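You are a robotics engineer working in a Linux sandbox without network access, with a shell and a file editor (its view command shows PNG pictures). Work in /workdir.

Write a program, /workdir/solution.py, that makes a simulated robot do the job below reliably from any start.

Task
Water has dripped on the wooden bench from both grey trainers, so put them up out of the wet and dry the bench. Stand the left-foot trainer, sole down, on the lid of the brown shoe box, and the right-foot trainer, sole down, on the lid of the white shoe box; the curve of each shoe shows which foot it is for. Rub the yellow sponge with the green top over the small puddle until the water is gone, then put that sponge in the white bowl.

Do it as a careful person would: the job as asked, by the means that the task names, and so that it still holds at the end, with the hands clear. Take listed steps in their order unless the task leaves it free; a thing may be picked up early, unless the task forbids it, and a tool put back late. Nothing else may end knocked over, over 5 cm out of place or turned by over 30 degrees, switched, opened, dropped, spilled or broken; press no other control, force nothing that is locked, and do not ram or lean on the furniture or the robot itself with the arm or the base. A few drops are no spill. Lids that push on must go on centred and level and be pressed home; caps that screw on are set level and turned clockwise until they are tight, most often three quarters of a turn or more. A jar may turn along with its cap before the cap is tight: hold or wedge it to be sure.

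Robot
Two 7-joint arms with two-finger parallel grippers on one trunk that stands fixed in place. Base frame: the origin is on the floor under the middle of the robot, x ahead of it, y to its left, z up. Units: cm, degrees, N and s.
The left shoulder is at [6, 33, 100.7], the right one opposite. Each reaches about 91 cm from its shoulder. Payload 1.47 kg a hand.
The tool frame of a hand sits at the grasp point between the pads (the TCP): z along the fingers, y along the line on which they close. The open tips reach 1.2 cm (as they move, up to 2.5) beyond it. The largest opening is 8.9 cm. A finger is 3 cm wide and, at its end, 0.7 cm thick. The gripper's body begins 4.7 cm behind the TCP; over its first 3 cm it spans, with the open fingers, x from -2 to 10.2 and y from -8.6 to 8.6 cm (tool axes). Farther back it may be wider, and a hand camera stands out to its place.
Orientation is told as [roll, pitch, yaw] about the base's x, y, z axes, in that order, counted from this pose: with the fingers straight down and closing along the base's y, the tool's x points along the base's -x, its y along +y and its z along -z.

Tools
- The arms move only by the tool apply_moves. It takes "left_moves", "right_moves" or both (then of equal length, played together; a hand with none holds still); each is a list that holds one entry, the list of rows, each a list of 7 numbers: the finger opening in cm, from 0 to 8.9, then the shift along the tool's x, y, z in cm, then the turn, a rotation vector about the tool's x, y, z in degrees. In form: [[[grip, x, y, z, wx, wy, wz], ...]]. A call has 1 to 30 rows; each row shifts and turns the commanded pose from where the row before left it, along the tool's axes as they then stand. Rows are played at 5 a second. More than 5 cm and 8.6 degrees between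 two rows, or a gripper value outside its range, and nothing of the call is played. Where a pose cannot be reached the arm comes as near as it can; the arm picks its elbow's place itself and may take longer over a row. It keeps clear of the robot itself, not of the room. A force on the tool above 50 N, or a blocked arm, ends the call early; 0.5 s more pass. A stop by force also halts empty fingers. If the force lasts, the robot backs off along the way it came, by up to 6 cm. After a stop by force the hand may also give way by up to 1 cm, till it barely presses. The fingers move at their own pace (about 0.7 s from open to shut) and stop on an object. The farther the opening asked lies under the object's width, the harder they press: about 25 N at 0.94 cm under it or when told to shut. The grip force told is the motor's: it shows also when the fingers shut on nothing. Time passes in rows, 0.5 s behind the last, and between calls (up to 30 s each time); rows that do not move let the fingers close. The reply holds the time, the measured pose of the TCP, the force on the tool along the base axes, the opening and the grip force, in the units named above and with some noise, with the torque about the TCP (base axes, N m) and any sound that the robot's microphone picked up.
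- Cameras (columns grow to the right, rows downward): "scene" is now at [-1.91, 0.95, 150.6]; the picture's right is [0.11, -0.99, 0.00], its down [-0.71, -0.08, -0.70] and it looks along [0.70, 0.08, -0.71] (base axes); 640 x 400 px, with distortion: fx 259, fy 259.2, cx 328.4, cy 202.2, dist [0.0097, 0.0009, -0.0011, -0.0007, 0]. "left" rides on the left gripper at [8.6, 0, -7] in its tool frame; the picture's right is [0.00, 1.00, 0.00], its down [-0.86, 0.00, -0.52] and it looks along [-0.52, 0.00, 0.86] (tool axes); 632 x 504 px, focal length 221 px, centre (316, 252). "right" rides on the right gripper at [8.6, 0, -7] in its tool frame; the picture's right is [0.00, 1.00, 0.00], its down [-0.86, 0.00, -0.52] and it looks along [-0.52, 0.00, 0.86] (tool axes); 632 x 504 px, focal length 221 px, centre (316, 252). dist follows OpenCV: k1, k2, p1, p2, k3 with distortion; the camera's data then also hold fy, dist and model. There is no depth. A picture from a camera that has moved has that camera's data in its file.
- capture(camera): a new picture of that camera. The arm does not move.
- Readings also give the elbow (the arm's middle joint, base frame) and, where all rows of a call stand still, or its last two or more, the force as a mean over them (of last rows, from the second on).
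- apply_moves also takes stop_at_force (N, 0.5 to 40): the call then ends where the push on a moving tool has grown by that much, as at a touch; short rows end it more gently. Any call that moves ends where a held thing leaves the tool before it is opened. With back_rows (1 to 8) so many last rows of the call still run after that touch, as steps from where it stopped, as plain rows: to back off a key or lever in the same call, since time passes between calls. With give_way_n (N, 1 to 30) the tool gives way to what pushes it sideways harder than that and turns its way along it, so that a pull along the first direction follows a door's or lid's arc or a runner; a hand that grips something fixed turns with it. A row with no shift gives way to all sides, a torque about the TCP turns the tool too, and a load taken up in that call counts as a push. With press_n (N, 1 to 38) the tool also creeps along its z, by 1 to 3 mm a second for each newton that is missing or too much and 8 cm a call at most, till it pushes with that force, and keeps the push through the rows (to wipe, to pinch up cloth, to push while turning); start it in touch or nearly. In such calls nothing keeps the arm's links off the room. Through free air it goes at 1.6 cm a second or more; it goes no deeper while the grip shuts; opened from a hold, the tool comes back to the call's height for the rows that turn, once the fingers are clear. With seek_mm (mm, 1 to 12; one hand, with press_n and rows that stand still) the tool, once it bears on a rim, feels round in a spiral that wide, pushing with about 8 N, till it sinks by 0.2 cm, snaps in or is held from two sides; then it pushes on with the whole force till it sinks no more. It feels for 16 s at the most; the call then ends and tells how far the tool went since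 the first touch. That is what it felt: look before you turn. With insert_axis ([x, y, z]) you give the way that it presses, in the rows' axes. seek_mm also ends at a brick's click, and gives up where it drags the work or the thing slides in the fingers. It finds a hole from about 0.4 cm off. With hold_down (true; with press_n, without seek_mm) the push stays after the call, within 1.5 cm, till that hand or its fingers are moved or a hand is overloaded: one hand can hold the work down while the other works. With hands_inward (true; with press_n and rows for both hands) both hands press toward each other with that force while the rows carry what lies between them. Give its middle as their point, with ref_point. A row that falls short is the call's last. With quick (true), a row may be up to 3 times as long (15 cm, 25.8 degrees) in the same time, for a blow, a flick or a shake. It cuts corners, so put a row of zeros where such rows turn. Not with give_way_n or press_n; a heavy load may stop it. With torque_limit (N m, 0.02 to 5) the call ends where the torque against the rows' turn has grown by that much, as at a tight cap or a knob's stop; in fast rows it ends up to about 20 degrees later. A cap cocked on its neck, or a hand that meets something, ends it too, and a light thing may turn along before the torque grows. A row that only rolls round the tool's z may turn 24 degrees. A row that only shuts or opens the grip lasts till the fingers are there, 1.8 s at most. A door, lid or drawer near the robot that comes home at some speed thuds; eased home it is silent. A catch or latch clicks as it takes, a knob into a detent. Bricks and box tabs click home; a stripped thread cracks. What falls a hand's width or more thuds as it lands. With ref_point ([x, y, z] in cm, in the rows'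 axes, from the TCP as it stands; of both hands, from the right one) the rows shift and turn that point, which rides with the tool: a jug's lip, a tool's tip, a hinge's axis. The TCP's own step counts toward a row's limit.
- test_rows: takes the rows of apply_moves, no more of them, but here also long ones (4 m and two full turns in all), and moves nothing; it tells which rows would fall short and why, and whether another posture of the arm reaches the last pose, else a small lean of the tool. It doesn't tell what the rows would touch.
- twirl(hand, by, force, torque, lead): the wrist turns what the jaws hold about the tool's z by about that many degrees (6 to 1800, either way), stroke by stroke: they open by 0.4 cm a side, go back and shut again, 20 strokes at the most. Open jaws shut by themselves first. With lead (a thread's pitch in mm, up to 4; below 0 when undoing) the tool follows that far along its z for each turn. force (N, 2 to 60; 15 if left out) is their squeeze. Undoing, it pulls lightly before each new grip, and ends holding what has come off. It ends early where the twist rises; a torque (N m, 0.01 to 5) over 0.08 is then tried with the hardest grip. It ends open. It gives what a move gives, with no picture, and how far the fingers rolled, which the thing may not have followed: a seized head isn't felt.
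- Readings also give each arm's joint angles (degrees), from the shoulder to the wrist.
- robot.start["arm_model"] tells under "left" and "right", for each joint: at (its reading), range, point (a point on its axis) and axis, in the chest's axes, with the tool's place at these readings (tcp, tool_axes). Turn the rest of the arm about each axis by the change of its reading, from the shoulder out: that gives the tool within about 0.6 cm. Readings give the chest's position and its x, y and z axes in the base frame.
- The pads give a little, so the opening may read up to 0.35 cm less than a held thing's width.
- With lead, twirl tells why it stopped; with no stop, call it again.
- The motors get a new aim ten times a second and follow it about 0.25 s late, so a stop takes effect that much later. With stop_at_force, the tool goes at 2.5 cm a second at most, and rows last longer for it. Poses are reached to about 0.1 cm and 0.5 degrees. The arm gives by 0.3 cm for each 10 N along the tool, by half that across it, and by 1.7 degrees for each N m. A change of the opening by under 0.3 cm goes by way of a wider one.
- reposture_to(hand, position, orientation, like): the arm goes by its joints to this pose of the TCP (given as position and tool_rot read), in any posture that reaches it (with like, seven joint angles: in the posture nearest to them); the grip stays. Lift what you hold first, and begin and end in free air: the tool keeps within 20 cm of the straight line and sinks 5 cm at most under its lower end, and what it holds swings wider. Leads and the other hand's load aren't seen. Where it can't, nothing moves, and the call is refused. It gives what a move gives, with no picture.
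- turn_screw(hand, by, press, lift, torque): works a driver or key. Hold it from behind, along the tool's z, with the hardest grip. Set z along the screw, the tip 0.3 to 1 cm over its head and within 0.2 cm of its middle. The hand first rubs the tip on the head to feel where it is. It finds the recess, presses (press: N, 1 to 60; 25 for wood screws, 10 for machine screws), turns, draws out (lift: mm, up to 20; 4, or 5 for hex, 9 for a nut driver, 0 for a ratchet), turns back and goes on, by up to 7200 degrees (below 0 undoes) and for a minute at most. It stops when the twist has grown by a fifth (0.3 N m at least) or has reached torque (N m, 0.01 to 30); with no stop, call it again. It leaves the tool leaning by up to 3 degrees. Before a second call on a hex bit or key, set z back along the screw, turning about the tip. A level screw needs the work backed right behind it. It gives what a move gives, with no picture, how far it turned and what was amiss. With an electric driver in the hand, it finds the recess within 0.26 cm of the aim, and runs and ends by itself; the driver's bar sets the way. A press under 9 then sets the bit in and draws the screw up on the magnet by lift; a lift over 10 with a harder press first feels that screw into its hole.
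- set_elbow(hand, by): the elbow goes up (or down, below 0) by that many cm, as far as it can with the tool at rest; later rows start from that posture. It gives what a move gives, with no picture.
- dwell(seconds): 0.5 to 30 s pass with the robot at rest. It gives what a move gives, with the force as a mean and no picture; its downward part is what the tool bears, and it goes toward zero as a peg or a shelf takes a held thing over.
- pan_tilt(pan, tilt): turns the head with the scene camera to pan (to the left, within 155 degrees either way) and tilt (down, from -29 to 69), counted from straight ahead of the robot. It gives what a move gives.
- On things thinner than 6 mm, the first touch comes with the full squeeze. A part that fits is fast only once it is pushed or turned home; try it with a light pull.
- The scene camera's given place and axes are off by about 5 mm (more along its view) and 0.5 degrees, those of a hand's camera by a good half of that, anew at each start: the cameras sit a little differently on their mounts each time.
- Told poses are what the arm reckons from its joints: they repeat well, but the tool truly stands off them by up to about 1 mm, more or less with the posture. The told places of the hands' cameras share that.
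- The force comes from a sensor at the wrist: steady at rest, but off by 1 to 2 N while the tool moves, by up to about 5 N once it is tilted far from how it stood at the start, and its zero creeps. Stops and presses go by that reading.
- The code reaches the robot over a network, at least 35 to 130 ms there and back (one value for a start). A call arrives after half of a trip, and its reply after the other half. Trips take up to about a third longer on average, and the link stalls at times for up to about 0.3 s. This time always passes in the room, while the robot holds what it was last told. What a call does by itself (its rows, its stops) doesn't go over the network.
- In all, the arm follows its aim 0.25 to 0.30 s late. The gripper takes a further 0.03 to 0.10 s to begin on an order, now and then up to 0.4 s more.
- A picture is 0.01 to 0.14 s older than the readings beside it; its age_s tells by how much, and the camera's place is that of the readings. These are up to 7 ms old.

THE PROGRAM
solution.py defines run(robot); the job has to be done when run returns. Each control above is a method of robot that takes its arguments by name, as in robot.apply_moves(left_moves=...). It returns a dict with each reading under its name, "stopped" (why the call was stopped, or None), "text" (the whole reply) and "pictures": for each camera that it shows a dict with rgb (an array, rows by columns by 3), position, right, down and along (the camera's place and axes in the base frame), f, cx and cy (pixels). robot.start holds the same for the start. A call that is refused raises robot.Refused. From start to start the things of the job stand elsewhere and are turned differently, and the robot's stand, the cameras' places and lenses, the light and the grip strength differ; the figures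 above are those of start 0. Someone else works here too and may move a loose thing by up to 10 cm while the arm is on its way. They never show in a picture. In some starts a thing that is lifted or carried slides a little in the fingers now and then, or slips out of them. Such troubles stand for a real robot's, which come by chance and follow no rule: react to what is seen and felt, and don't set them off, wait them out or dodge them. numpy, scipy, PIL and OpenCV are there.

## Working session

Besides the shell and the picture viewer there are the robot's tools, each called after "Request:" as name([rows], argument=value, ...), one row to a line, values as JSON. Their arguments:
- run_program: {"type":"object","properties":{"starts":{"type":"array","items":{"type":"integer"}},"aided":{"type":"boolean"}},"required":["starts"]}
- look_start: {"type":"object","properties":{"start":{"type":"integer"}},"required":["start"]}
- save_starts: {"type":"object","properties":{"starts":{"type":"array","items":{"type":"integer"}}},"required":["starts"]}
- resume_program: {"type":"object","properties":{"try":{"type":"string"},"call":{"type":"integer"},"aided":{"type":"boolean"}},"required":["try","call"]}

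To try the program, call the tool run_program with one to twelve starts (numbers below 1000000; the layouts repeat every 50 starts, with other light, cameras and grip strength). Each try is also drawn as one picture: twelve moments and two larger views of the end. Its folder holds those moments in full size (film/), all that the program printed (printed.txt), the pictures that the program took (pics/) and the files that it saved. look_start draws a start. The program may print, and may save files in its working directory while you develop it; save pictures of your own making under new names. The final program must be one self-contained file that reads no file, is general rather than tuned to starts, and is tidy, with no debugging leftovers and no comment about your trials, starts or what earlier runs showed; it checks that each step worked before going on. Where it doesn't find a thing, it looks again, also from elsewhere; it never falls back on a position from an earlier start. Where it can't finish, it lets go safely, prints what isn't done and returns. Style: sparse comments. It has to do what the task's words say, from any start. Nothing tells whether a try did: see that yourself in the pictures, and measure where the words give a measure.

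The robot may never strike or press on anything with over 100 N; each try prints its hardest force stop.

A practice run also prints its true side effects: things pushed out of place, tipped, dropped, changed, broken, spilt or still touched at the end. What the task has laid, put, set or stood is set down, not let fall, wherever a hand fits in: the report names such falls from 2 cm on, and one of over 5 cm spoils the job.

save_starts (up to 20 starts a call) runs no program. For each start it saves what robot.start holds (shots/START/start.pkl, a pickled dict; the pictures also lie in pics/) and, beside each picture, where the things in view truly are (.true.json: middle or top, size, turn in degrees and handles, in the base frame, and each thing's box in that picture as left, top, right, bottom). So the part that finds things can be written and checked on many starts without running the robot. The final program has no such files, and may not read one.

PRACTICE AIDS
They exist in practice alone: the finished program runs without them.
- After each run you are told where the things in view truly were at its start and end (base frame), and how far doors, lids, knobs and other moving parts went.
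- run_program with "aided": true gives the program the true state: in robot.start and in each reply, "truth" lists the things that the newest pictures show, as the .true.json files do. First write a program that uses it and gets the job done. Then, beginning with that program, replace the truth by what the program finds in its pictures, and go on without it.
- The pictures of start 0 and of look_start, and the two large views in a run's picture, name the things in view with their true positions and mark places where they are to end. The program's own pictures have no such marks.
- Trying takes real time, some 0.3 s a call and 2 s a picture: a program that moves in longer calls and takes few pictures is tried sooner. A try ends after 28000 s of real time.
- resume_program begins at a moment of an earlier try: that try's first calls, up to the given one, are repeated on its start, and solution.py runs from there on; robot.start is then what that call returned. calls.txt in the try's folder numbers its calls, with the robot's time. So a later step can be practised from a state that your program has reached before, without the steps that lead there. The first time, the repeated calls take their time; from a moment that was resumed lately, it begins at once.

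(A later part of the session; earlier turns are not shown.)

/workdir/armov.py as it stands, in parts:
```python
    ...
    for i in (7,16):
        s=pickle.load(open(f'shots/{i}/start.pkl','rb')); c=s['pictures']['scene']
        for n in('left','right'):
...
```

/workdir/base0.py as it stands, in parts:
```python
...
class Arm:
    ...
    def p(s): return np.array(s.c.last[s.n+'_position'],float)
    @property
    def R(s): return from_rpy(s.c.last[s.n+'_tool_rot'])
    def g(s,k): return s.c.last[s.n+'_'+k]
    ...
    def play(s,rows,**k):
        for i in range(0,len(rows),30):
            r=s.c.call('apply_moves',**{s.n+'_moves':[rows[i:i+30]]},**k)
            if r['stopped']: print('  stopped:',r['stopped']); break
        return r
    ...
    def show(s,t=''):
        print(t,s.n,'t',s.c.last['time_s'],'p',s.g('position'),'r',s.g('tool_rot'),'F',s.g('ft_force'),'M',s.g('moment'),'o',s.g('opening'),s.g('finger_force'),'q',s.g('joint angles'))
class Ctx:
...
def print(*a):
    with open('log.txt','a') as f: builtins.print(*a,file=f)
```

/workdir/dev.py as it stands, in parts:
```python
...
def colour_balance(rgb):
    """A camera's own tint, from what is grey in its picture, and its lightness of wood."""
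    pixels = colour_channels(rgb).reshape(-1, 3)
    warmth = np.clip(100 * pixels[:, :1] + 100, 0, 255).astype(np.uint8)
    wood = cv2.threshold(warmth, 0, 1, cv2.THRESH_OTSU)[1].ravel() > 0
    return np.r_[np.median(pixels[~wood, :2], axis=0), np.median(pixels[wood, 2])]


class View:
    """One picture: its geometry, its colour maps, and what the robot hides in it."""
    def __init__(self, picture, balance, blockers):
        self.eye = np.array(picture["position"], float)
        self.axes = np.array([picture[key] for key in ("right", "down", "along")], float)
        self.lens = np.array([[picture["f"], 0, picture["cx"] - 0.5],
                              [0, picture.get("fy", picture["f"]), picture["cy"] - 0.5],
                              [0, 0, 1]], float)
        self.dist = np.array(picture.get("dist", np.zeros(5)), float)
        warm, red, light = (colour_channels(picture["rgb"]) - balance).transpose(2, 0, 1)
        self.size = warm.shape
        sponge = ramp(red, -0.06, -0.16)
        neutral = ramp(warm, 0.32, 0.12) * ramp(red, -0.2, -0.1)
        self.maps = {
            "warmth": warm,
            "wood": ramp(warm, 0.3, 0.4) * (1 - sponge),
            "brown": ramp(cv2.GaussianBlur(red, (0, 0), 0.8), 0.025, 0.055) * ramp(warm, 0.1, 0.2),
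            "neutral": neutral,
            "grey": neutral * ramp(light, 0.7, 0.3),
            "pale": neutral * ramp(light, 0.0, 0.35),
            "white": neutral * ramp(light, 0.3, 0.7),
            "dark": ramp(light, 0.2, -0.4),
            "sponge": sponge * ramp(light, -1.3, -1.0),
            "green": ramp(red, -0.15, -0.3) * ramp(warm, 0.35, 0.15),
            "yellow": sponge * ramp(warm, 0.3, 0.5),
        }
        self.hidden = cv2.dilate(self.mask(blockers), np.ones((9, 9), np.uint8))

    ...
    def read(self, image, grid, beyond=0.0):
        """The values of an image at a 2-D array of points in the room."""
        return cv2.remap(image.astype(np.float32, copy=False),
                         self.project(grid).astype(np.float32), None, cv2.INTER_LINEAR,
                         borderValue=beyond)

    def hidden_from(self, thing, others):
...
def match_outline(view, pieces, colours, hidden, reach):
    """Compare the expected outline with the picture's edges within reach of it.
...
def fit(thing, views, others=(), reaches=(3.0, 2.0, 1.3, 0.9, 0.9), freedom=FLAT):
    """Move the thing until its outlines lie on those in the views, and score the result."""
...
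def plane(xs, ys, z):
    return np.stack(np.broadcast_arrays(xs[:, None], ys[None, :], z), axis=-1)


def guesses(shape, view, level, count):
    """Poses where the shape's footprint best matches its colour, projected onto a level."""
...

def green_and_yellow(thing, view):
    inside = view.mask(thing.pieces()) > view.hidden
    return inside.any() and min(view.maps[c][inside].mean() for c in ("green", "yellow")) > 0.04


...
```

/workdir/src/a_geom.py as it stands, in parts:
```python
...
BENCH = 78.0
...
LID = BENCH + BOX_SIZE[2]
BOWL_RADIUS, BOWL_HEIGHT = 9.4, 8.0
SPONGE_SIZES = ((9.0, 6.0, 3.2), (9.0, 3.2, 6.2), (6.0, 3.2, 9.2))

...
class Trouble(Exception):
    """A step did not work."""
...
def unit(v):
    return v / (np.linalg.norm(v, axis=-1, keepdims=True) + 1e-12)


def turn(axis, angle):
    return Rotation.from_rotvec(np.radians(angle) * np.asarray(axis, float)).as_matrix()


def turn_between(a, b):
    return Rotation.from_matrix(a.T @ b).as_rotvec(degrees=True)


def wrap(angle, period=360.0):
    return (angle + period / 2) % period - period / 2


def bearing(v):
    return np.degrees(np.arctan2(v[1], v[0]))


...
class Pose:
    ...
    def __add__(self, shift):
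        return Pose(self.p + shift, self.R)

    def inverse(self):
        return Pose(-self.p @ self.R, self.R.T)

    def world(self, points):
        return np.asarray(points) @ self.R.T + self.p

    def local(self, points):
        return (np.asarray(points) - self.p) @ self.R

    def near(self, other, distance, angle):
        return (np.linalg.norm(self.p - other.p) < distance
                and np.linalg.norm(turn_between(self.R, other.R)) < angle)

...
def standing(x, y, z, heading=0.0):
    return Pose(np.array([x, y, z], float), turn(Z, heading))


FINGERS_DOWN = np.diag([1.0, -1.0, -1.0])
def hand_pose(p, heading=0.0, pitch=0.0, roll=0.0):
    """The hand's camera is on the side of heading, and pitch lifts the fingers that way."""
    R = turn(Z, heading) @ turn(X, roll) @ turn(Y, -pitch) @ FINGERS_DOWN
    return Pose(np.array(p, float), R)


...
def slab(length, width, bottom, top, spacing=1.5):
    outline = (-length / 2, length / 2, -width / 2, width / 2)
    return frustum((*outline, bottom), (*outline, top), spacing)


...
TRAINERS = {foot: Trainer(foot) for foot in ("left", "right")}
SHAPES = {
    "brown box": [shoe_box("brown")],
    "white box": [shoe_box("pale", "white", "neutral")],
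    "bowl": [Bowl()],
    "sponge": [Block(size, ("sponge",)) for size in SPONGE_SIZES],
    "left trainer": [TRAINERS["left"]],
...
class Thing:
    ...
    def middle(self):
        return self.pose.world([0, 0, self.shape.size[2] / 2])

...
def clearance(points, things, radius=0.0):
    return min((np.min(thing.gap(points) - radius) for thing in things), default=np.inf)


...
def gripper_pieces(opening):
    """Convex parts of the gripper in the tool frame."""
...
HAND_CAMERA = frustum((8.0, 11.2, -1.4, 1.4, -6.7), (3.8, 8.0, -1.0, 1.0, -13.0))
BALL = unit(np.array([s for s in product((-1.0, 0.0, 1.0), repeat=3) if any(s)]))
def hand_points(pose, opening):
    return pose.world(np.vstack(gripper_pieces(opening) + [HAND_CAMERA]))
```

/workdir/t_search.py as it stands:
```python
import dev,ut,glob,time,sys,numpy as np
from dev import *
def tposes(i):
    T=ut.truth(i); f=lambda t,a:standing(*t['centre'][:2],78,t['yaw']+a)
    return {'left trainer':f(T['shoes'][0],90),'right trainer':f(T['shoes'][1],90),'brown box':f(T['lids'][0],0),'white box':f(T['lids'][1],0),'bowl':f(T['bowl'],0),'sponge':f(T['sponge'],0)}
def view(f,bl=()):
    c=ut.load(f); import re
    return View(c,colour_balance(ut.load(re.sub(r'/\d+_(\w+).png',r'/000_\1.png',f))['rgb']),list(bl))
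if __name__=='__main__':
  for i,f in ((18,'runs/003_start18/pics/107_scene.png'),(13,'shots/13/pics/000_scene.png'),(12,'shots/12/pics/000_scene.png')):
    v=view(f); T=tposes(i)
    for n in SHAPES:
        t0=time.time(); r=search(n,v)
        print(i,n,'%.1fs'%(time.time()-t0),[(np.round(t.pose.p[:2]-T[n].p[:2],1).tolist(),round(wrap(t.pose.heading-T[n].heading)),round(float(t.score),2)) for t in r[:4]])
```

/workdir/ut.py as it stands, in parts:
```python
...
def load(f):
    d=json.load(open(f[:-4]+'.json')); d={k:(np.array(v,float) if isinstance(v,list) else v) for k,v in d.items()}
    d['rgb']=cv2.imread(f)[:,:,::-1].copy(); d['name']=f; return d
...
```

```bash
cd /workdir && cat > src/c_arm.py <<'EOF'
# ---------------------------------------------------------------- the robot

WIDE_OPEN = 8.9
UPPER_ARM, FOREARM = 29.8, 35.1
HAND_LENGTH, WRIST_OFFSET = 24.7, 7.6
ROWS_PER_CALL = 30


def lean_and_heading(pose):
    up = -pose.R[:, 2]
    lean = unit(np.cross(Z, up)) * np.arccos(np.clip(up[2], -1, 1))
    return lean, bearing(Rotation.from_rotvec(-lean).apply(pose.R[:, 0]))


class Arm:
    """One arm. load is the thing that it holds, placed in the tool frame."""

    def __init__(self, rig, name):
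        self.rig, self.name = rig, name
        self.side = 1 if name == "left" else -1
        self.shoulder = np.array([6.0, 33.0 * self.side, 100.7])
        self.parking = hand_pose((29, 56 * self.side, 120), 75 * self.side)
        self.opening = WIDE_OPEN
        self.load = None

    def reading(self, key):
        return np.array(self.rig.readings[f"{self.name}_{key}"], float)

    @property
    def pose(self):
        R = Rotation.from_euler("xyz", self.reading("tool_rot"), degrees=True).as_matrix()
        return Pose(self.reading("position"), R @ np.diag([-1.0, 1.0, -1.0]))

    @property
    def holding(self):
        return self.reading("opening") > 0.2 and self.reading("finger_force") > 1.5

    def azimuth(self, point):
        return bearing(point - self.shoulder)

    def twist(self, pose):
        """How far the last joint is from the middle of its range."""
        return wrap(lean_and_heading(pose)[1] - self.azimuth(pose.world(-HAND_LENGTH * Z)))

    def wrist(self, pose):
        """The wrist's place and the forearm's direction, with the elbow high."""
        root, fingers = pose.world(-HAND_LENGTH * Z), pose.R[:, 2]
        forearm = root - self.shoulder
        for _ in range(3):
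            wrist = root - WRIST_OFFSET * unit(forearm - (forearm @ fingers) * fingers)
            span = np.linalg.norm(wrist - self.shoulder)
            line = (wrist - self.shoulder) / span
            cosine = (span ** 2 + FOREARM ** 2 - UPPER_ARM ** 2) / (2 * span * FOREARM)
            dip = np.arccos(min(cosine, 1)) + np.radians(12.7)
            forearm = line * np.cos(dip) - unit(Z - line[2] * line) * np.sin(dip)
        return wrist, forearm

    def spare(self, pose):
        """The reach that is left at a pose; below 0 where the arm cannot take it."""
        span = np.linalg.norm(self.wrist(pose)[0] - self.shoulder)
        return min(UPPER_ARM + FOREARM - span, span - 15, (165 - abs(self.twist(pose))) / 5)

    def room(self, pose, opening, things):
        """The least gap between the things and the hand, wrist or forearm at a pose."""
        wrist, forearm = self.wrist(pose)
        outward = self.side * unit(np.cross(forearm, pose.R[:, 2]))
        centres = np.vstack([
            pose.world(np.outer([-17, -21, -25, -28], Z)),
            wrist + np.outer(np.arange(1, -32, -3), forearm),
            wrist + np.outer([1, -2, -5, -8], forearm) + 4.6 * outward,
        ])
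        return min(clearance(hand_points(pose, opening), things), clearance(centres, things, 4.8))

    def hand_pieces(self):
        pose = self.pose
        pieces = gripper_pieces(round(float(self.reading("opening")), 1))
        return [pose.world(p) for p in pieces + (self.load.pieces() if self.load else [])]

    def limb_pieces(self):
        pose = self.pose
        joints = [self.shoulder + 8 * BALL, self.reading("elbow") + 13 * BALL,
                  self.wrist(pose)[0] + 8 * BALL, pose.world(-28 * Z) + 6 * BALL,
                  pose.world(-15 * Z) + 5 * BALL]
        return [np.vstack(pair) for pair in zip(joints, joints[1:])] + [pose.world(HAND_CAMERA)]

    def rows(self, start, goal, pace):
        """An eased straight move on which the hand turns the way that its last joint allows."""
        (lean, heading), (goal_lean, goal_heading) = map(lean_and_heading, (start, goal))
        untwist = self.twist(goal) - self.twist(start)
        sweep = untwist + wrap(goal_heading - heading - untwist)
        angle = abs(sweep) + 0.5 * np.degrees(np.linalg.norm(goal_lean - lean))
        angle = max(angle, 1.3 * np.degrees(np.linalg.norm(goal_lean - lean)))
        count = int(max(np.linalg.norm(goal.p - start.p) / pace, angle / 7.8))
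        shares = np.r_[0.5, np.ones(count), 0.5] / (count + 1)
        rows, last = [], start
        for t in np.cumsum(shares):
            R = Rotation.from_rotvec(lean + t * (goal_lean - lean)).as_matrix()
            pose = Pose(start.p + t * (goal.p - start.p),
                        R @ turn(Z, heading + t * sweep) @ FINGERS_DOWN)
            rows.append(np.r_[self.opening, last.local(pose.p), turn_between(last.R, pose.R)].tolist())
            last = pose
        return rows

    def still(self):
        return [self.opening, 0, 0, 0, 0, 0, 0]

    def move(self, *goals, pace=4.5, **options):
        """Go through the goals, and tell whether a touch ended the move."""
        rows = [row for start, goal in zip((self.pose, *goals), goals)
                for row in self.rows(start, goal, pace)]
        touched = self.rig.play({self: rows}, **options)
        if not touched and "press_n" not in options and not self.pose.near(goals[-1], 1.5, 6):
            raise Trouble(f"the {self.name} arm falls short")
        return touched

    def feel(self, goal, force):
        return self.move(goal, pace=0.5, stop_at_force=force)

    def set_opening(self, opening):
        self.opening = float(opening)
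        self.rig.play({self: [self.still()]})

    def take(self, thing, opening):
        self.set_opening(opening)
        if not self.holding:
            raise Trouble("the fingers shut on nothing")
        self.load = replace(thing, pose=self.pose.inverse() @ thing.pose)

    def let_go(self, opening):
        self.load = None
        self.set_opening(opening)

    def look(self):
        return self.rig.look(self.name)


class Rig:
    """The robot with its latest readings."""

    def __init__(self, robot):
        self.robot = robot
        self.readings = dict(robot.start)
        self.balance = {camera: colour_balance(picture["rgb"])
                        for camera, picture in robot.start["pictures"].items()}
        self.arms = [Arm(self, "left"), Arm(self, "right")]

    def call(self, control, **arguments):
        try:
            reply = getattr(self.robot, control)(**arguments)
        except self.robot.Refused as refusal:
            raise Trouble(f"{control} is refused: {refusal}") from None
        self.readings.update(reply)
        return reply

    def play(self, moves, **options):
        length = max(map(len, moves.values()))
        moves = {f"{arm.name}_moves": rows + [arm.still()] * (length - len(rows))
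                 for arm, rows in moves.items()}
        for first in range(0, length, ROWS_PER_CALL):
            part = {key: [rows[first:first + ROWS_PER_CALL]] for key, rows in moves.items()}
            stopped = self.call("apply_moves", **part, **options)["stopped"]
            for arm in self.arms:
                if arm.load and (not arm.holding or "left the tool" in (stopped or "")):
                    arm.load = None
                    raise Trouble(f"the {arm.name} hand has lost its hold")
            if stopped and "as much as was asked" in stopped:
                return True
            if stopped:
                raise Trouble(stopped)
        return False

    def park(self):
        """Lift the empty hands clear and take them out of the head camera's way."""
        moves = {}
        for arm in self.arms:
            pose = arm.pose
            if not arm.load and not pose.near(arm.parking, 2, 8):
                raised = pose + max(LID + 19 - pose.p[2], 0) * Z
                moves[arm] = arm.rows(pose, raised, 3.5)
                arm.opening = WIDE_OPEN
                moves[arm] += arm.rows(raised, arm.parking, 4.5)
        if moves:
            self.play(moves)

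    def look(self, camera):
        picture = self.call("capture", camera=camera)["pictures"][camera]
        blockers = []
        for arm in self.arms:
            blockers += arm.hand_pieces() + (arm.limb_pieces() if arm.name != camera else [])
        return View(picture, self.balance[camera], blockers)

    def overview(self, pan=0.0):
        if not np.allclose(self.readings["head pan, tilt"], (pan, 48), atol=1):
            self.call("pan_tilt", pan=pan, tilt=48)
        return self.look("scene")


EOF
cat src/a_geom.py src/b_see.py src/c_arm.py > dev.py
cat > t_arm.py <<'EOF'
from dev import *
import pickle,re,glob,armov
class Fake:
    class Refused(Exception): pass
    def __init__(s,i): s.start=pickle.load(open(f'shots/{i}/start.pkl','rb'))
    def capture(s,camera): return {'pictures':s.start['pictures']}
if __name__=='__main__':
    rig=Rig(Fake(10)); E=[]
    for f in glob.glob('runs/*/log.txt')+glob.glob('runs/005*/printed.txt'):
        for m in re.finditer(r'(left|right) t \S+ p (\[.*?\]) r (\[.*?\]).* q (\[.*?\])',open(f).read()):
            n=m[1]; arm=rig.arms[n=='right']; rig.readings[n+'_position']=eval(m[2]); rig.readings[n+'_tool_rot']=eval(m[3]); q=eval(m[4])
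            P,A=armov.fk(rig.readings['arm_model'][n],q); w,fa=arm.wrist(arm.pose)
            E.append((np.linalg.norm(w-P[5]),np.degrees(np.arccos(abs(fa@A[4]))),np.linalg.norm(w-arm.shoulder)-np.linalg.norm(P[5]-arm.shoulder),np.linalg.norm(P[5]-arm.shoulder),arm.twist(arm.pose),q[6],q[3],A[5]@(arm.side*unit(np.cross(fa,arm.pose.R[:,2])))))
    E=np.array(E); np.set_printoptions(suppress=True); print(np.percentile(E,[0,10,50,90,100],axis=0).round(1)); print(E[np.argsort(-E[:,3])[:8]].round(1))
    o=[]
    for i in (7,16,10):
        rig=Rig(Fake(i))
        for c in('scene','left','right'):
            v=rig.look(c); im=rig.readings['pictures'][c]['rgb'][...,::-1].copy()
            cv2.drawContours(im,cv2.findContours(v.hidden,1,1)[0],-1,(0,0,255),1); o.append(cv2.resize(im,(600,400)))
    cv2.imwrite('v/a.png',np.vstack([np.hstack(o[i:i+3]) for i in (0,3,6)]))
    rng=np.random.default_rng(0); mx=0
    for _ in range(1500):
        a,b=[hand_pose(rng.uniform([30,-10,85],[80,50,110]),rng.uniform(-180,180),rng.uniform(0,55),rng.uniform(-20,20)) for _ in 'ab']
        r=np.array(arm.rows(a,b,400)); mx=max(mx,np.linalg.norm(r[:,4:],axis=1).max())
    print(mx)
EOF
python3 t_arm.py
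```

```text
[[   0.     0.4   -1.2   17.9 -120.9 -114.    43.6   -1. ]
 [   0.2    0.9   -0.5   29.5  -93.6  -25.1   64.    -1. ]
 [   0.7    2.8   -0.    46.8    0.2   26.8  111.     1. ]
 [   3.2   18.9    0.1   60.8   79.5   91.1  149.6    1. ]
 [   5.3   31.6    1.    63.8  101.4  125.2  172.2    1. ]]
[[ 0.3  1.6 -0.  63.8 -0.   2.4 43.6  1. ]
 [ 0.3  1.7 -0.  63.3  0.1  2.9 48.   1. ]
 [ 0.3  1.7 -0.  63.3  0.1  2.9 48.   1. ]
 [ 0.2  1.4 -0.  63.2  0.   2.6 48.8  1. ]
 [ 0.3  1.5 -0.  63.2  0.1  2.3 48.9  1. ]
 [ 0.3  1.4 -0.  61.3  1.   3.9 61.5  1. ]
 [ 0.4  1.7 -0.  60.8  1.   4.4 63.7  1. ]
 [ 0.5  1.8 -0.  60.3  0.2 -3.6 66.5 -1. ]]
8.213544395732423
```

View /workdir/v/a.png

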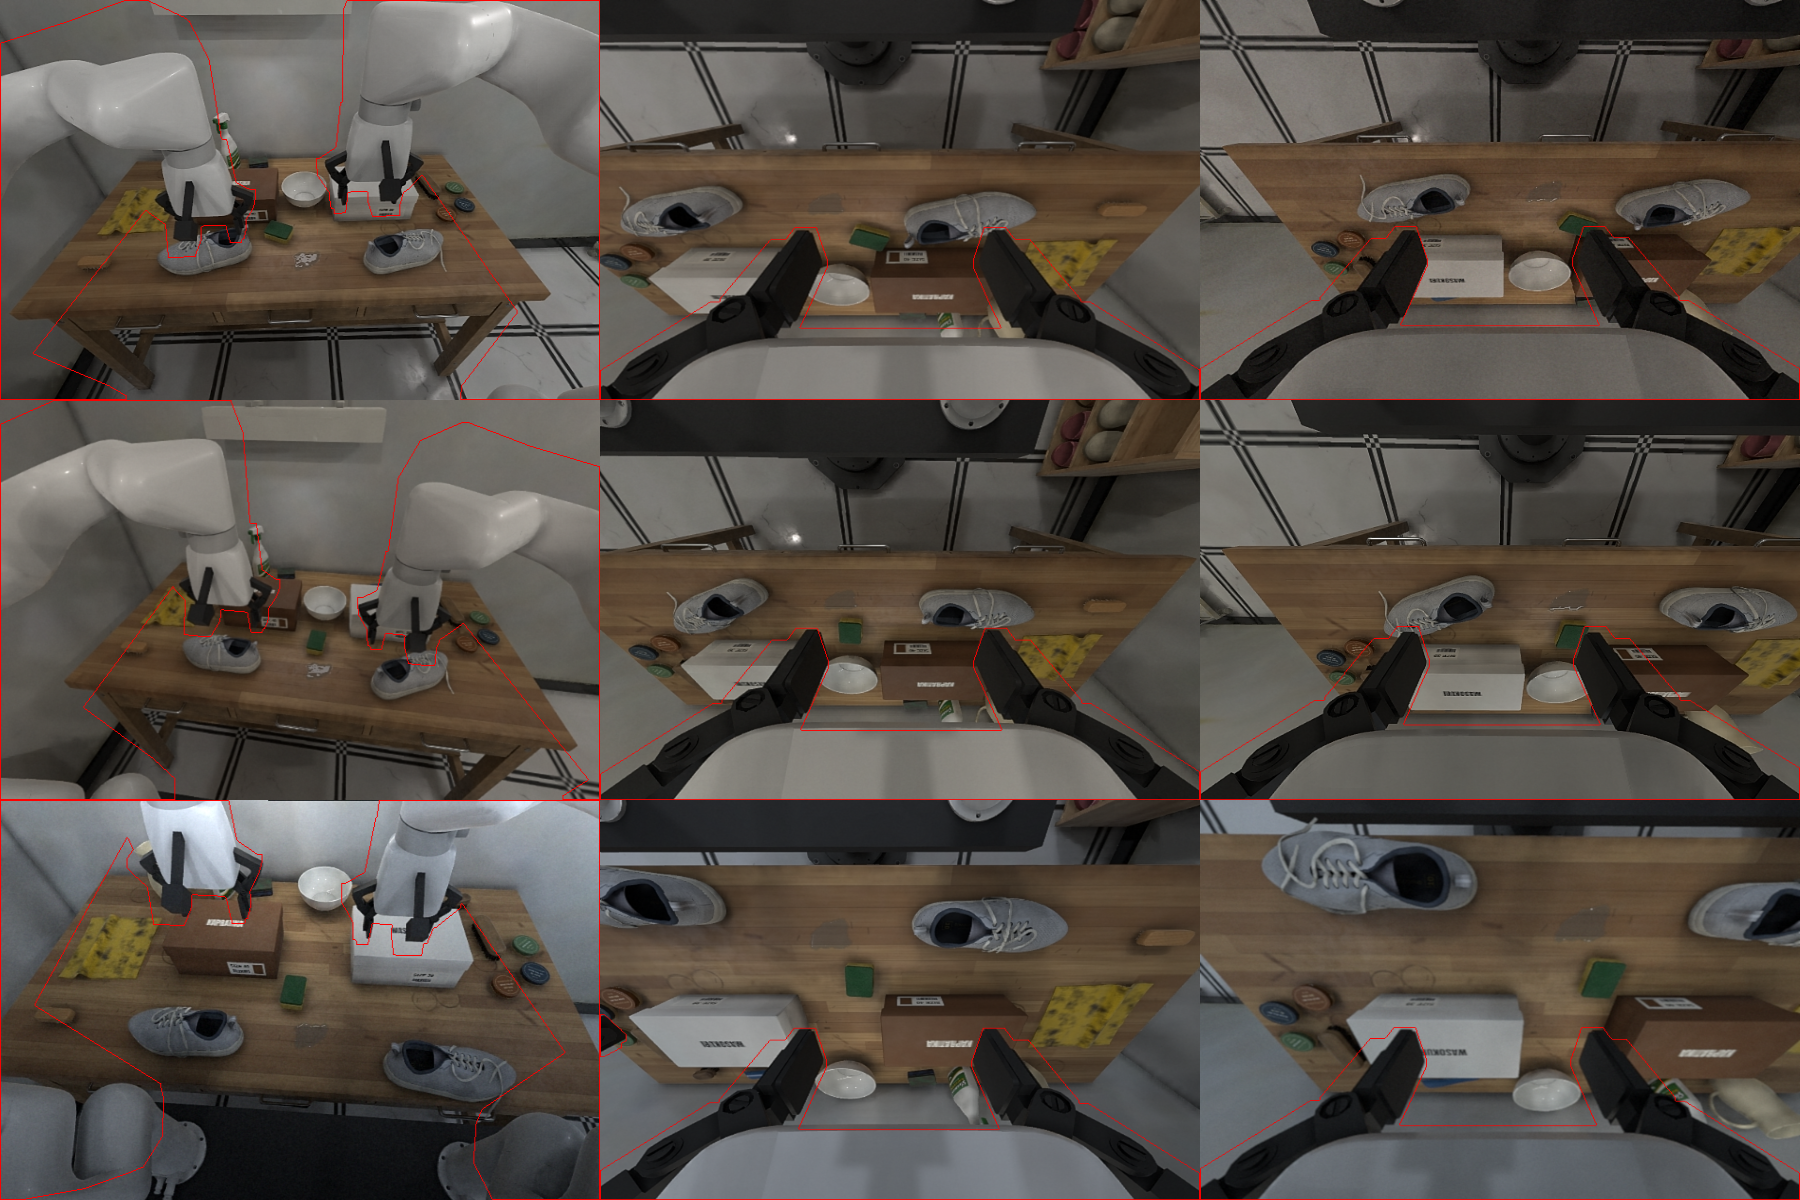

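```bash
cd /workdir && python3 - <<'EOF'
s=open('src/c_arm.py').read()
s=s.replace('''joints = [self.shoulder + 8 * BALL, self.reading("elbow") + 13 * BALL,''','''joints = [self.shoulder + 7 * BALL, self.reading("elbow") + 5 * Z + 8 * BALL,''')
open('src/c_arm.py','w').write(s)
EOF
cat src/a_geom.py src/b_see.py src/c_arm.py > dev.py
cat > t_pud.py <<'EOF'
from t_arm import *
from t_search import tposes
o=[]
for i in range(20):
    rig=Rig(Fake(i)); T=tposes(i); c=T['brown box'].p+[-26,-27,0]
    row=[]
    for cam in('scene','left'):
        v=rig.look(cam); g=plane(np.arange(15,-15,-.2)+c[0],np.arange(15,-15,-.2)+c[1],78.)
        w=v.read(v.maps['warmth'],g); w=w-np.median(w)
        rgb=v.read(rig.readings['pictures'][cam]['rgb'][...,::-1],g)
        row+=[np.clip(rgb*1.4,0,255).astype(np.uint8),cv2.applyColorMap(np.clip(128-w*400,0,255).astype(np.uint8),cv2.COLORMAP_JET)]
    o.append(np.hstack(row))
o.append(o[0]*0)
cv2.imwrite('v/a.png',np.vstack([np.hstack(o[i:i+3]) for i in range(0,21,3)]))
EOF
python3 t_pud.py
```

```text
(no output)
```

View /workdir/v/a.png

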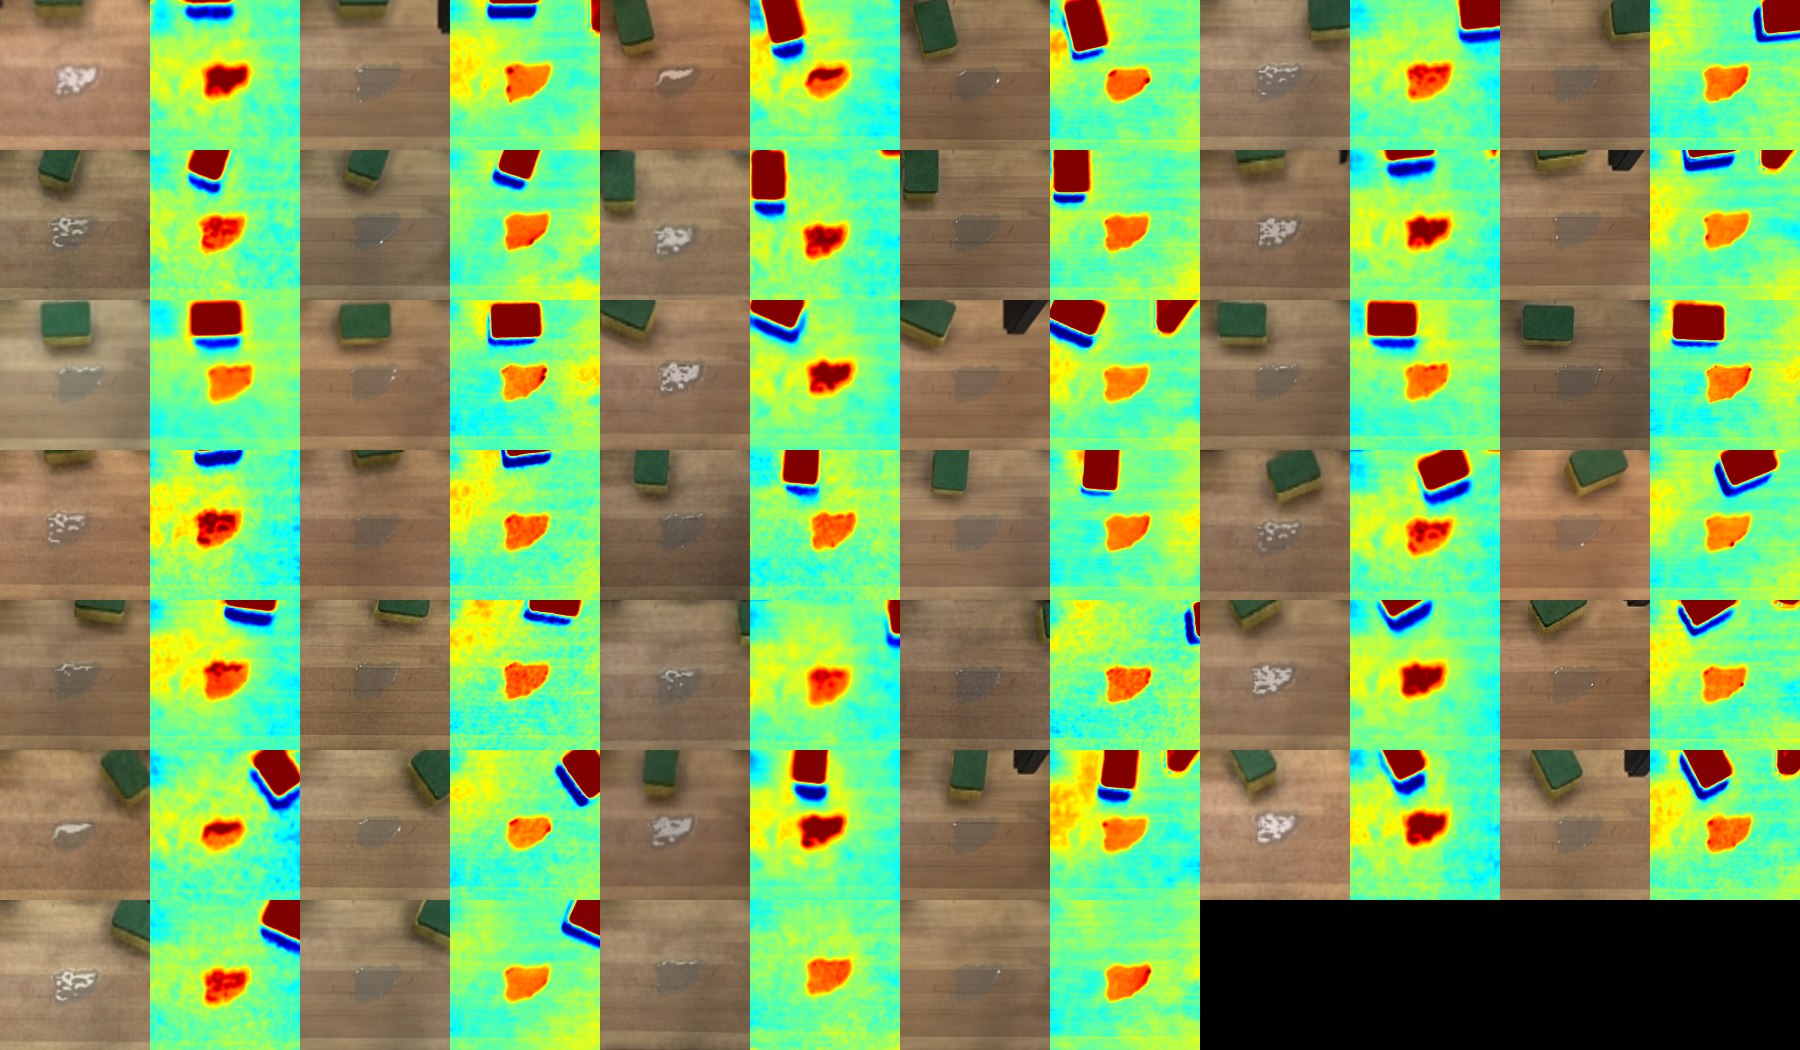

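```bash
cd /workdir && python3 - <<'EOF'
s=open('src/a_geom.py').read()
s=s.replace("SPONGE_SIZES = ((9.0, 6.0, 3.2), (9.0, 3.2, 6.2), (6.0, 3.2, 9.2))","SPONGE_SIZES = ((9.0, 6.0, 3.2), (9.0, 3.2, 6.2))")
s=s.replace("return Pose(self.p + shift, self.R)","return Pose(self.p + shift, self.R)\n\n    def __sub__(self, shift):\n        return Pose(self.p - shift, self.R)")
open('src/a_geom.py','w').write(s)
s=open('src/b_see.py').read()
s=s[:s.index('def green_and_yellow')]+'''def cover_of(things, view):
    mask = view.mask([piece for thing in things for piece in thing.pieces()])
    return view.hidden | cv2.dilate(mask, np.ones((5, 5), np.uint8))


def plausible(name, thing, view, others):
    """Whether the thing rests on something, is clear of the others and has its colours."""
    if thing.pose.p[2] > LID - 1:
        if clearance(thing.pose.p[None] - 2 * Z, others) > -1:
            return False
    elif thing.pose.p[2] < BENCH + 1:
        rim = thing.pose.world(slab(*np.add(thing.shape.size[:2], 5), 0, 0, 1.0))[None]
        bare = view.read(cover_of([thing, *others], view), rim, 1.0) == 0
        if bare.sum() > 12 and view.read(view.maps["wood"], rim)[bare].mean() < 0.45:
            return False
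    if name == "sponge":
        inside = view.mask(thing.pieces()) > view.hidden
        if not inside.any() or view.maps["yellow"][inside].mean() < 0.0:
            return False
    return clearance(thing.middle[None], others) > 0


def search(name, view, others=(), level=BENCH):
    """All that looks like the named thing standing on a level."""
    found = []
    for shape in SHAPES[name]:
        trainer = isinstance(shape, Trainer)
        for pose in guesses(shape, view, level, 6 if trainer else 3):
            for flip in (0, 180) if trainer else (0,):
                thing = Thing(shape, pose @ standing(0, 0, 0, flip))
                thing = fit(thing, [view], others, (3.5, 2.5))
                if thing.score > 0.15:
                    found.append(fit(thing, [view], others, (2.0, 1.3, 0.9, 0.9)))
    return found


def leftness(trainer, view, others):
    """How much closer, in cm, a left foot's curve lies to the outline than a right foot's."""
    misfits = []
    for shape in TRAINERS.values():
        thing = fit(Thing(shape, trainer.pose), [view], others)
        if thing.score < 0.5 or thing.seen < 0.7:
            return 0.0
        offsets = match_outline(view, thing.pieces(), shape.outlines[0][1],
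                                view.hidden_from(thing, others), 1.0)[2]
        misfits.append(np.nanmean(np.minimum(abs(offsets - np.nanmedian(offsets)), 0.4)))
    return misfits[1] - misfits[0]


BENCH_GRID = plane(np.arange(10, 100, 0.5), np.arange(-70, 70, 0.5), BENCH)
WET = 0.1


def wetness(view, things):
    """How much greyer than the wood around it each bench point looks; nan where hidden."""
    warmth = np.clip(200 * view.read(view.maps["warmth"], BENCH_GRID) + 40, 0, 255)
    contrast = cv2.medianBlur(warmth.astype(np.uint8), 35) - cv2.GaussianBlur(warmth, (0, 0), 0.6)
    hidden = view.read(cover_of(things, view), BENCH_GRID, 1.0) > 0
    return np.where(ndimage.binary_dilation(hidden, iterations=2), np.nan, contrast / 200)


def find_puddle(view, things):
    """The bench points of the clearest flat grey patch that has bare wood all round."""
    wet = wetness(view, things)
    wood, warmth, light = (view.read(view.maps[c], BENCH_GRID) for c in ("wood", "warmth", "light"))
    labels, count = ndimage.label(ndimage.binary_opening(wet > WET, iterations=2))
    patches = []
    for patch in (labels == label for label in range(1, count + 1)):
        distance = ndimage.distance_transform_cdt(~patch)
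        shore = (distance > 2) & (distance < 8) & np.isfinite(wet)
        if 40 < patch.sum() < 700 and shore.sum() > 60:
            shade = np.median(light[shore]) - np.percentile(light[patch], 20)
            if wood[shore].mean() > 0.8 and np.median(warmth[patch]) > 0.0 and shade < 0.25:
                patches.append((np.minimum(wet[patch], 0.2).sum(), BENCH_GRID[patch], wood[shore].mean(), np.median(warmth[patch]), shade))
    return patches


'''
s=s.replace('''            "warmth": warm,
''','''            "warmth": warm,
            "light": light,
''')
open('src/b_see.py','w').write(s)
EOF
cat src/a_geom.py src/b_see.py src/c_arm.py > dev.py
cat > t_all.py <<'EOF'
from t_arm import *
from t_search import tposes
import time
if __name__=='__main__':
  for i in range(20):
    rig=Rig(Fake(i)); T={n:Thing(SHAPES[n][0],p) for n,p in tposes(i).items()}; c=T['brown box'].pose.p+[-26,-27,0]
    for cam in('scene','left','right'):
        v=rig.look(cam); t0=time.time(); P=find_puddle(v,list(T.values()))
        print(i,cam,'%.2f'%(time.time()-t0),' | '.join('%.0f %s n%d w%.2f %.2f sh%.2f'%(p[0],(p[1].mean(0)-c)[:2].round(),len(p[1]),*p[2:]) for p in P))
EOF
python3 t_all.py
```

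```text
0 scene 0.02 34 [-23.  49.] n177 w0.90 0.05 sh0.00 | 35 [-1.  0.] n191 w0.96 0.16 sh-0.03 | 45 [ 36. -70.] n238 w0.89 0.10 sh0.06
0 left 0.02 28 [-1. -0.] n187 w1.00 0.31 sh0.10
0 right 0.02 30 [-1.  0.] n195 w0.99 0.29 sh0.09
1 scene 0.02 18 [-22.  51.] n94 w0.91 0.06 sh0.09 | 27 [-1. -0.] n159 w0.98 0.26 sh0.10
1 left 0.02 29 [-2. -0.] n176 w1.00 0.30 sh0.10
1 right 0.02 28 [-1.  0.] n172 w0.99 0.29 sh0.11
2 scene 0.02 14 [-22.  49.] n73 w0.85 0.06 sh0.05 | 32 [-1. -1.] n192 w1.00 0.28 sh0.12 | 14 [ 35. -68.] n71 w0.94 0.05 sh0.08
2 left 0.02 31 [-1.  0.] n189 w1.00 0.33 sh0.08
2 right 0.02 31 [-1. -0.] n193 w1.00 0.33 sh0.07
3 scene 0.02 19 [-23.  53.] n95 w0.86 0.05 sh0.02 | 33 [-1.  1.] n189 w1.00 0.30 sh0.07
3 left 0.02 32 [-1.  0.] n190 w1.00 0.34 sh0.11
3 right 0.03 32 [-1. -0.] n194 w1.00 0.36 sh0.11
4 scene 0.03 25 [-24.  51.] n128 w0.88 0.02 sh0.04 | 33 [-3.  0.] n183 w1.00 0.24 sh0.07 | 23 [24.  2.] n134 w0.86 0.20 sh-0.34
4 left 0.05 32 [-1.  0.] n191 w1.00 0.33 sh0.12 | 8 [26.  1.] n44 w0.94 0.25 sh-0.27
4 right 0.05 33 [-1.  0.] n202 w1.00 0.32 sh0.10 | 14 [26.  0.] n83 w0.91 0.24 sh-0.26
5 scene 0.05 32 [-23.  50.] n167 w0.92 0.04 sh0.03 | 34 [-1. -0.] n186 w1.00 0.18 sh0.00
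5 left 0.04 27 [-1.  0.] n179 w1.00 0.32 sh0.09
5 right 0.04 31 [-1.  0.] n198 w1.00 0.30 sh0.08 | 16 [ 35. -68.] n81 w0.92 0.06 sh0.06
6 scene 0.03 28 [-1. -1.] n184 w1.00 0.31 sh0.07 | 42 [ 35. -71.] n221 w0.92 0.05 sh0.07
6 left 0.03 29 [-1.  1.] n179 w1.00 0.32 sh0.07
6 right 0.03 32 [-1.  0.] n191 w1.00 0.36 sh0.07 | 44 [ 36. -70.] n227 w0.96 0.04 sh0.06
7 scene 0.02 30 [-23.  50.] n154 w0.92 0.03 sh-0.02 | 36 [-0. -1.] n196 w0.95 0.16 sh-0.00
7 left 0.02 26 [-1.  0.] n176 w1.00 0.30 sh0.09 | 11 [28.  3.] n75 w0.82 0.22 sh-0.14
7 right 0.02 26 [-1.  0.] n184 w0.95 0.29 sh0.08
8 scene 0.03 28 [-1. -0.] n178 w1.00 0.31 sh0.09 | 45 [ 35. -69.] n235 w0.90 0.05 sh0.15 | 13 [48. -0.] n74 w0.96 0.25 sh-0.22
8 left 0.02 30 [-1. -0.] n188 w1.00 0.34 sh0.08 | 20 [50. -1.] n129 w0.93 0.28 sh-0.16
8 right 0.02 30 [-1.  0.] n190 w1.00 0.36 sh0.08 | 45 [ 35. -70.] n230 w0.94 0.05 sh0.08
9 scene 0.02 15 [-21.  54.] n76 w0.91 0.03 sh0.21 | 34 [-0.  2.] n194 w0.92 0.20 sh0.12
9 left 0.02 30 [-1.  0.] n181 w1.00 0.28 sh0.12
9 right 0.02 31 [-1. -0.] n194 w0.92 0.26 sh0.12
10 scene 0.03 31 [-1. -1.] n192 w1.00 0.33 sh0.09 | 39 [ 37. -71.] n202 w0.95 0.04 sh0.05 | 8 [48. -3.] n46 w0.95 0.27 sh0.13
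10 left 0.02 30 [-1.  0.] n182 w1.00 0.35 sh0.08 | 20 [49.  0.] n116 w0.91 0.27 sh-0.10
10 right 0.03 31 [-1.  0.] n190 w1.00 0.38 sh0.07 | 47 [ 34. -70.] n240 w0.92 0.06 sh0.06
11 scene 0.03 18 [-23.  49.] n91 w0.89 0.05 sh-0.02 | 34 [-2. -0.] n198 w0.99 0.25 sh0.06 | 11 [24. -0.] n62 w0.86 0.15 sh-0.46 | 18 [ 33. -68.] n93 w0.96 0.08 sh0.20
11 left 0.03 28 [-1. -0.] n182 w1.00 0.30 sh0.06 | 10 [27.  1.] n54 w0.94 0.21 sh-0.17
11 right 0.03 31 [-2. -0.] n192 w1.00 0.31 sh0.06 | 11 [25. -0.] n63 w0.83 0.16 sh-0.51 | 17 [ 34. -68.] n88 w0.93 0.05 sh0.06
12 scene 0.02 9 [-21.  51.] n48 w0.81 0.03 sh-0.25 | 31 [-1.  0.] n197 w0.88 0.24 sh0.13 | 6 [52. 59.] n41 w1.00 0.34 sh-0.21
12 left 0.02 31 [-1.  0.] n188 w1.00 0.29 sh0.12
12 right 0.02 30 [-1.  1.] n188 w0.97 0.28 sh0.13
13 scene 0.02 13 [-22.  49.] n66 w0.82 0.08 sh0.08 | 31 [-2. -0.] n186 w1.00 0.26 sh0.13 | 12 [24.  0.] n66 w0.94 0.19 sh-0.38
13 left 0.02 32 [-1. -0.] n187 w1.00 0.30 sh0.12
13 right 0.02 31 [-1.  0.] n198 w1.00 0.32 sh0.11
14 scene 0.03 33 [-23.  51.] n174 w0.93 0.04 sh0.04 | 36 [-1.  1.] n196 w0.98 0.15 sh-0.00
14 left 0.03 28 [-1.  1.] n179 w1.00 0.31 sh0.09 | 14 [ 35. -68.] n72 w0.90 0.04 sh0.15
14 right 0.02 32 [-0.  0.] n205 w0.94 0.28 sh0.08
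15 scene 0.02 20 [-23.  50.] n101 w0.85 0.05 sh0.07 | 25 [-2.  1.] n156 w0.95 0.25 sh0.11
15 left 0.02 26 [-1. -1.] n169 w1.00 0.30 sh0.08
15 right 0.02 26 [-1. -0.] n167 w0.92 0.29 sh0.07
16 scene 0.02 33 [-23.  49.] n175 w0.92 0.05 sh-0.01 | 26 [ 35. -67.] n133 w0.86 0.05 sh0.08
16 left 0.02 25 [-2.  0.] n167 w0.98 0.28 sh0.07 | 13 [26.  2.] n78 w0.82 0.16 sh-0.38
16 right 0.02 31 [-1.  0.] n198 w0.83 0.25 sh0.07
17 scene 0.02 30 [-23.  51.] n155 w0.90 0.04 sh0.03 | 36 [-0.  0.] n196 w0.92 0.13 sh-0.01
17 left 0.02 31 [-1. -0.] n189 w1.00 0.29 sh0.10 | 8 [27.  0.] n51 w0.83 0.20 sh-0.32
17 right 0.02 31 [-1. -0.] n193 w0.95 0.26 sh0.10
18 scene 0.02 21 [-23.  49.] n108 w0.84 0.02 sh-0.00 | 34 [-2.  0.] n193 w1.00 0.28 sh0.07 | 17 [25.  1.] n97 w0.91 0.17 sh-0.37
18 left 0.02 28 [-1.  0.] n181 w1.00 0.35 sh0.08
18 right 0.02 30 [-1. -1.] n194 w1.00 0.36 sh0.06
19 scene 0.02 30 [ 0. -0.] n189 w1.00 0.34 sh0.11
19 left 0.02 30 [-1. -0.] n186 w1.00 0.36 sh0.08 | 16 [47. -1.] n87 w0.92 0.28 sh-0.17
19 right 0.02 31 [-1.  0.] n196 w1.00 0.39 sh0.09
```

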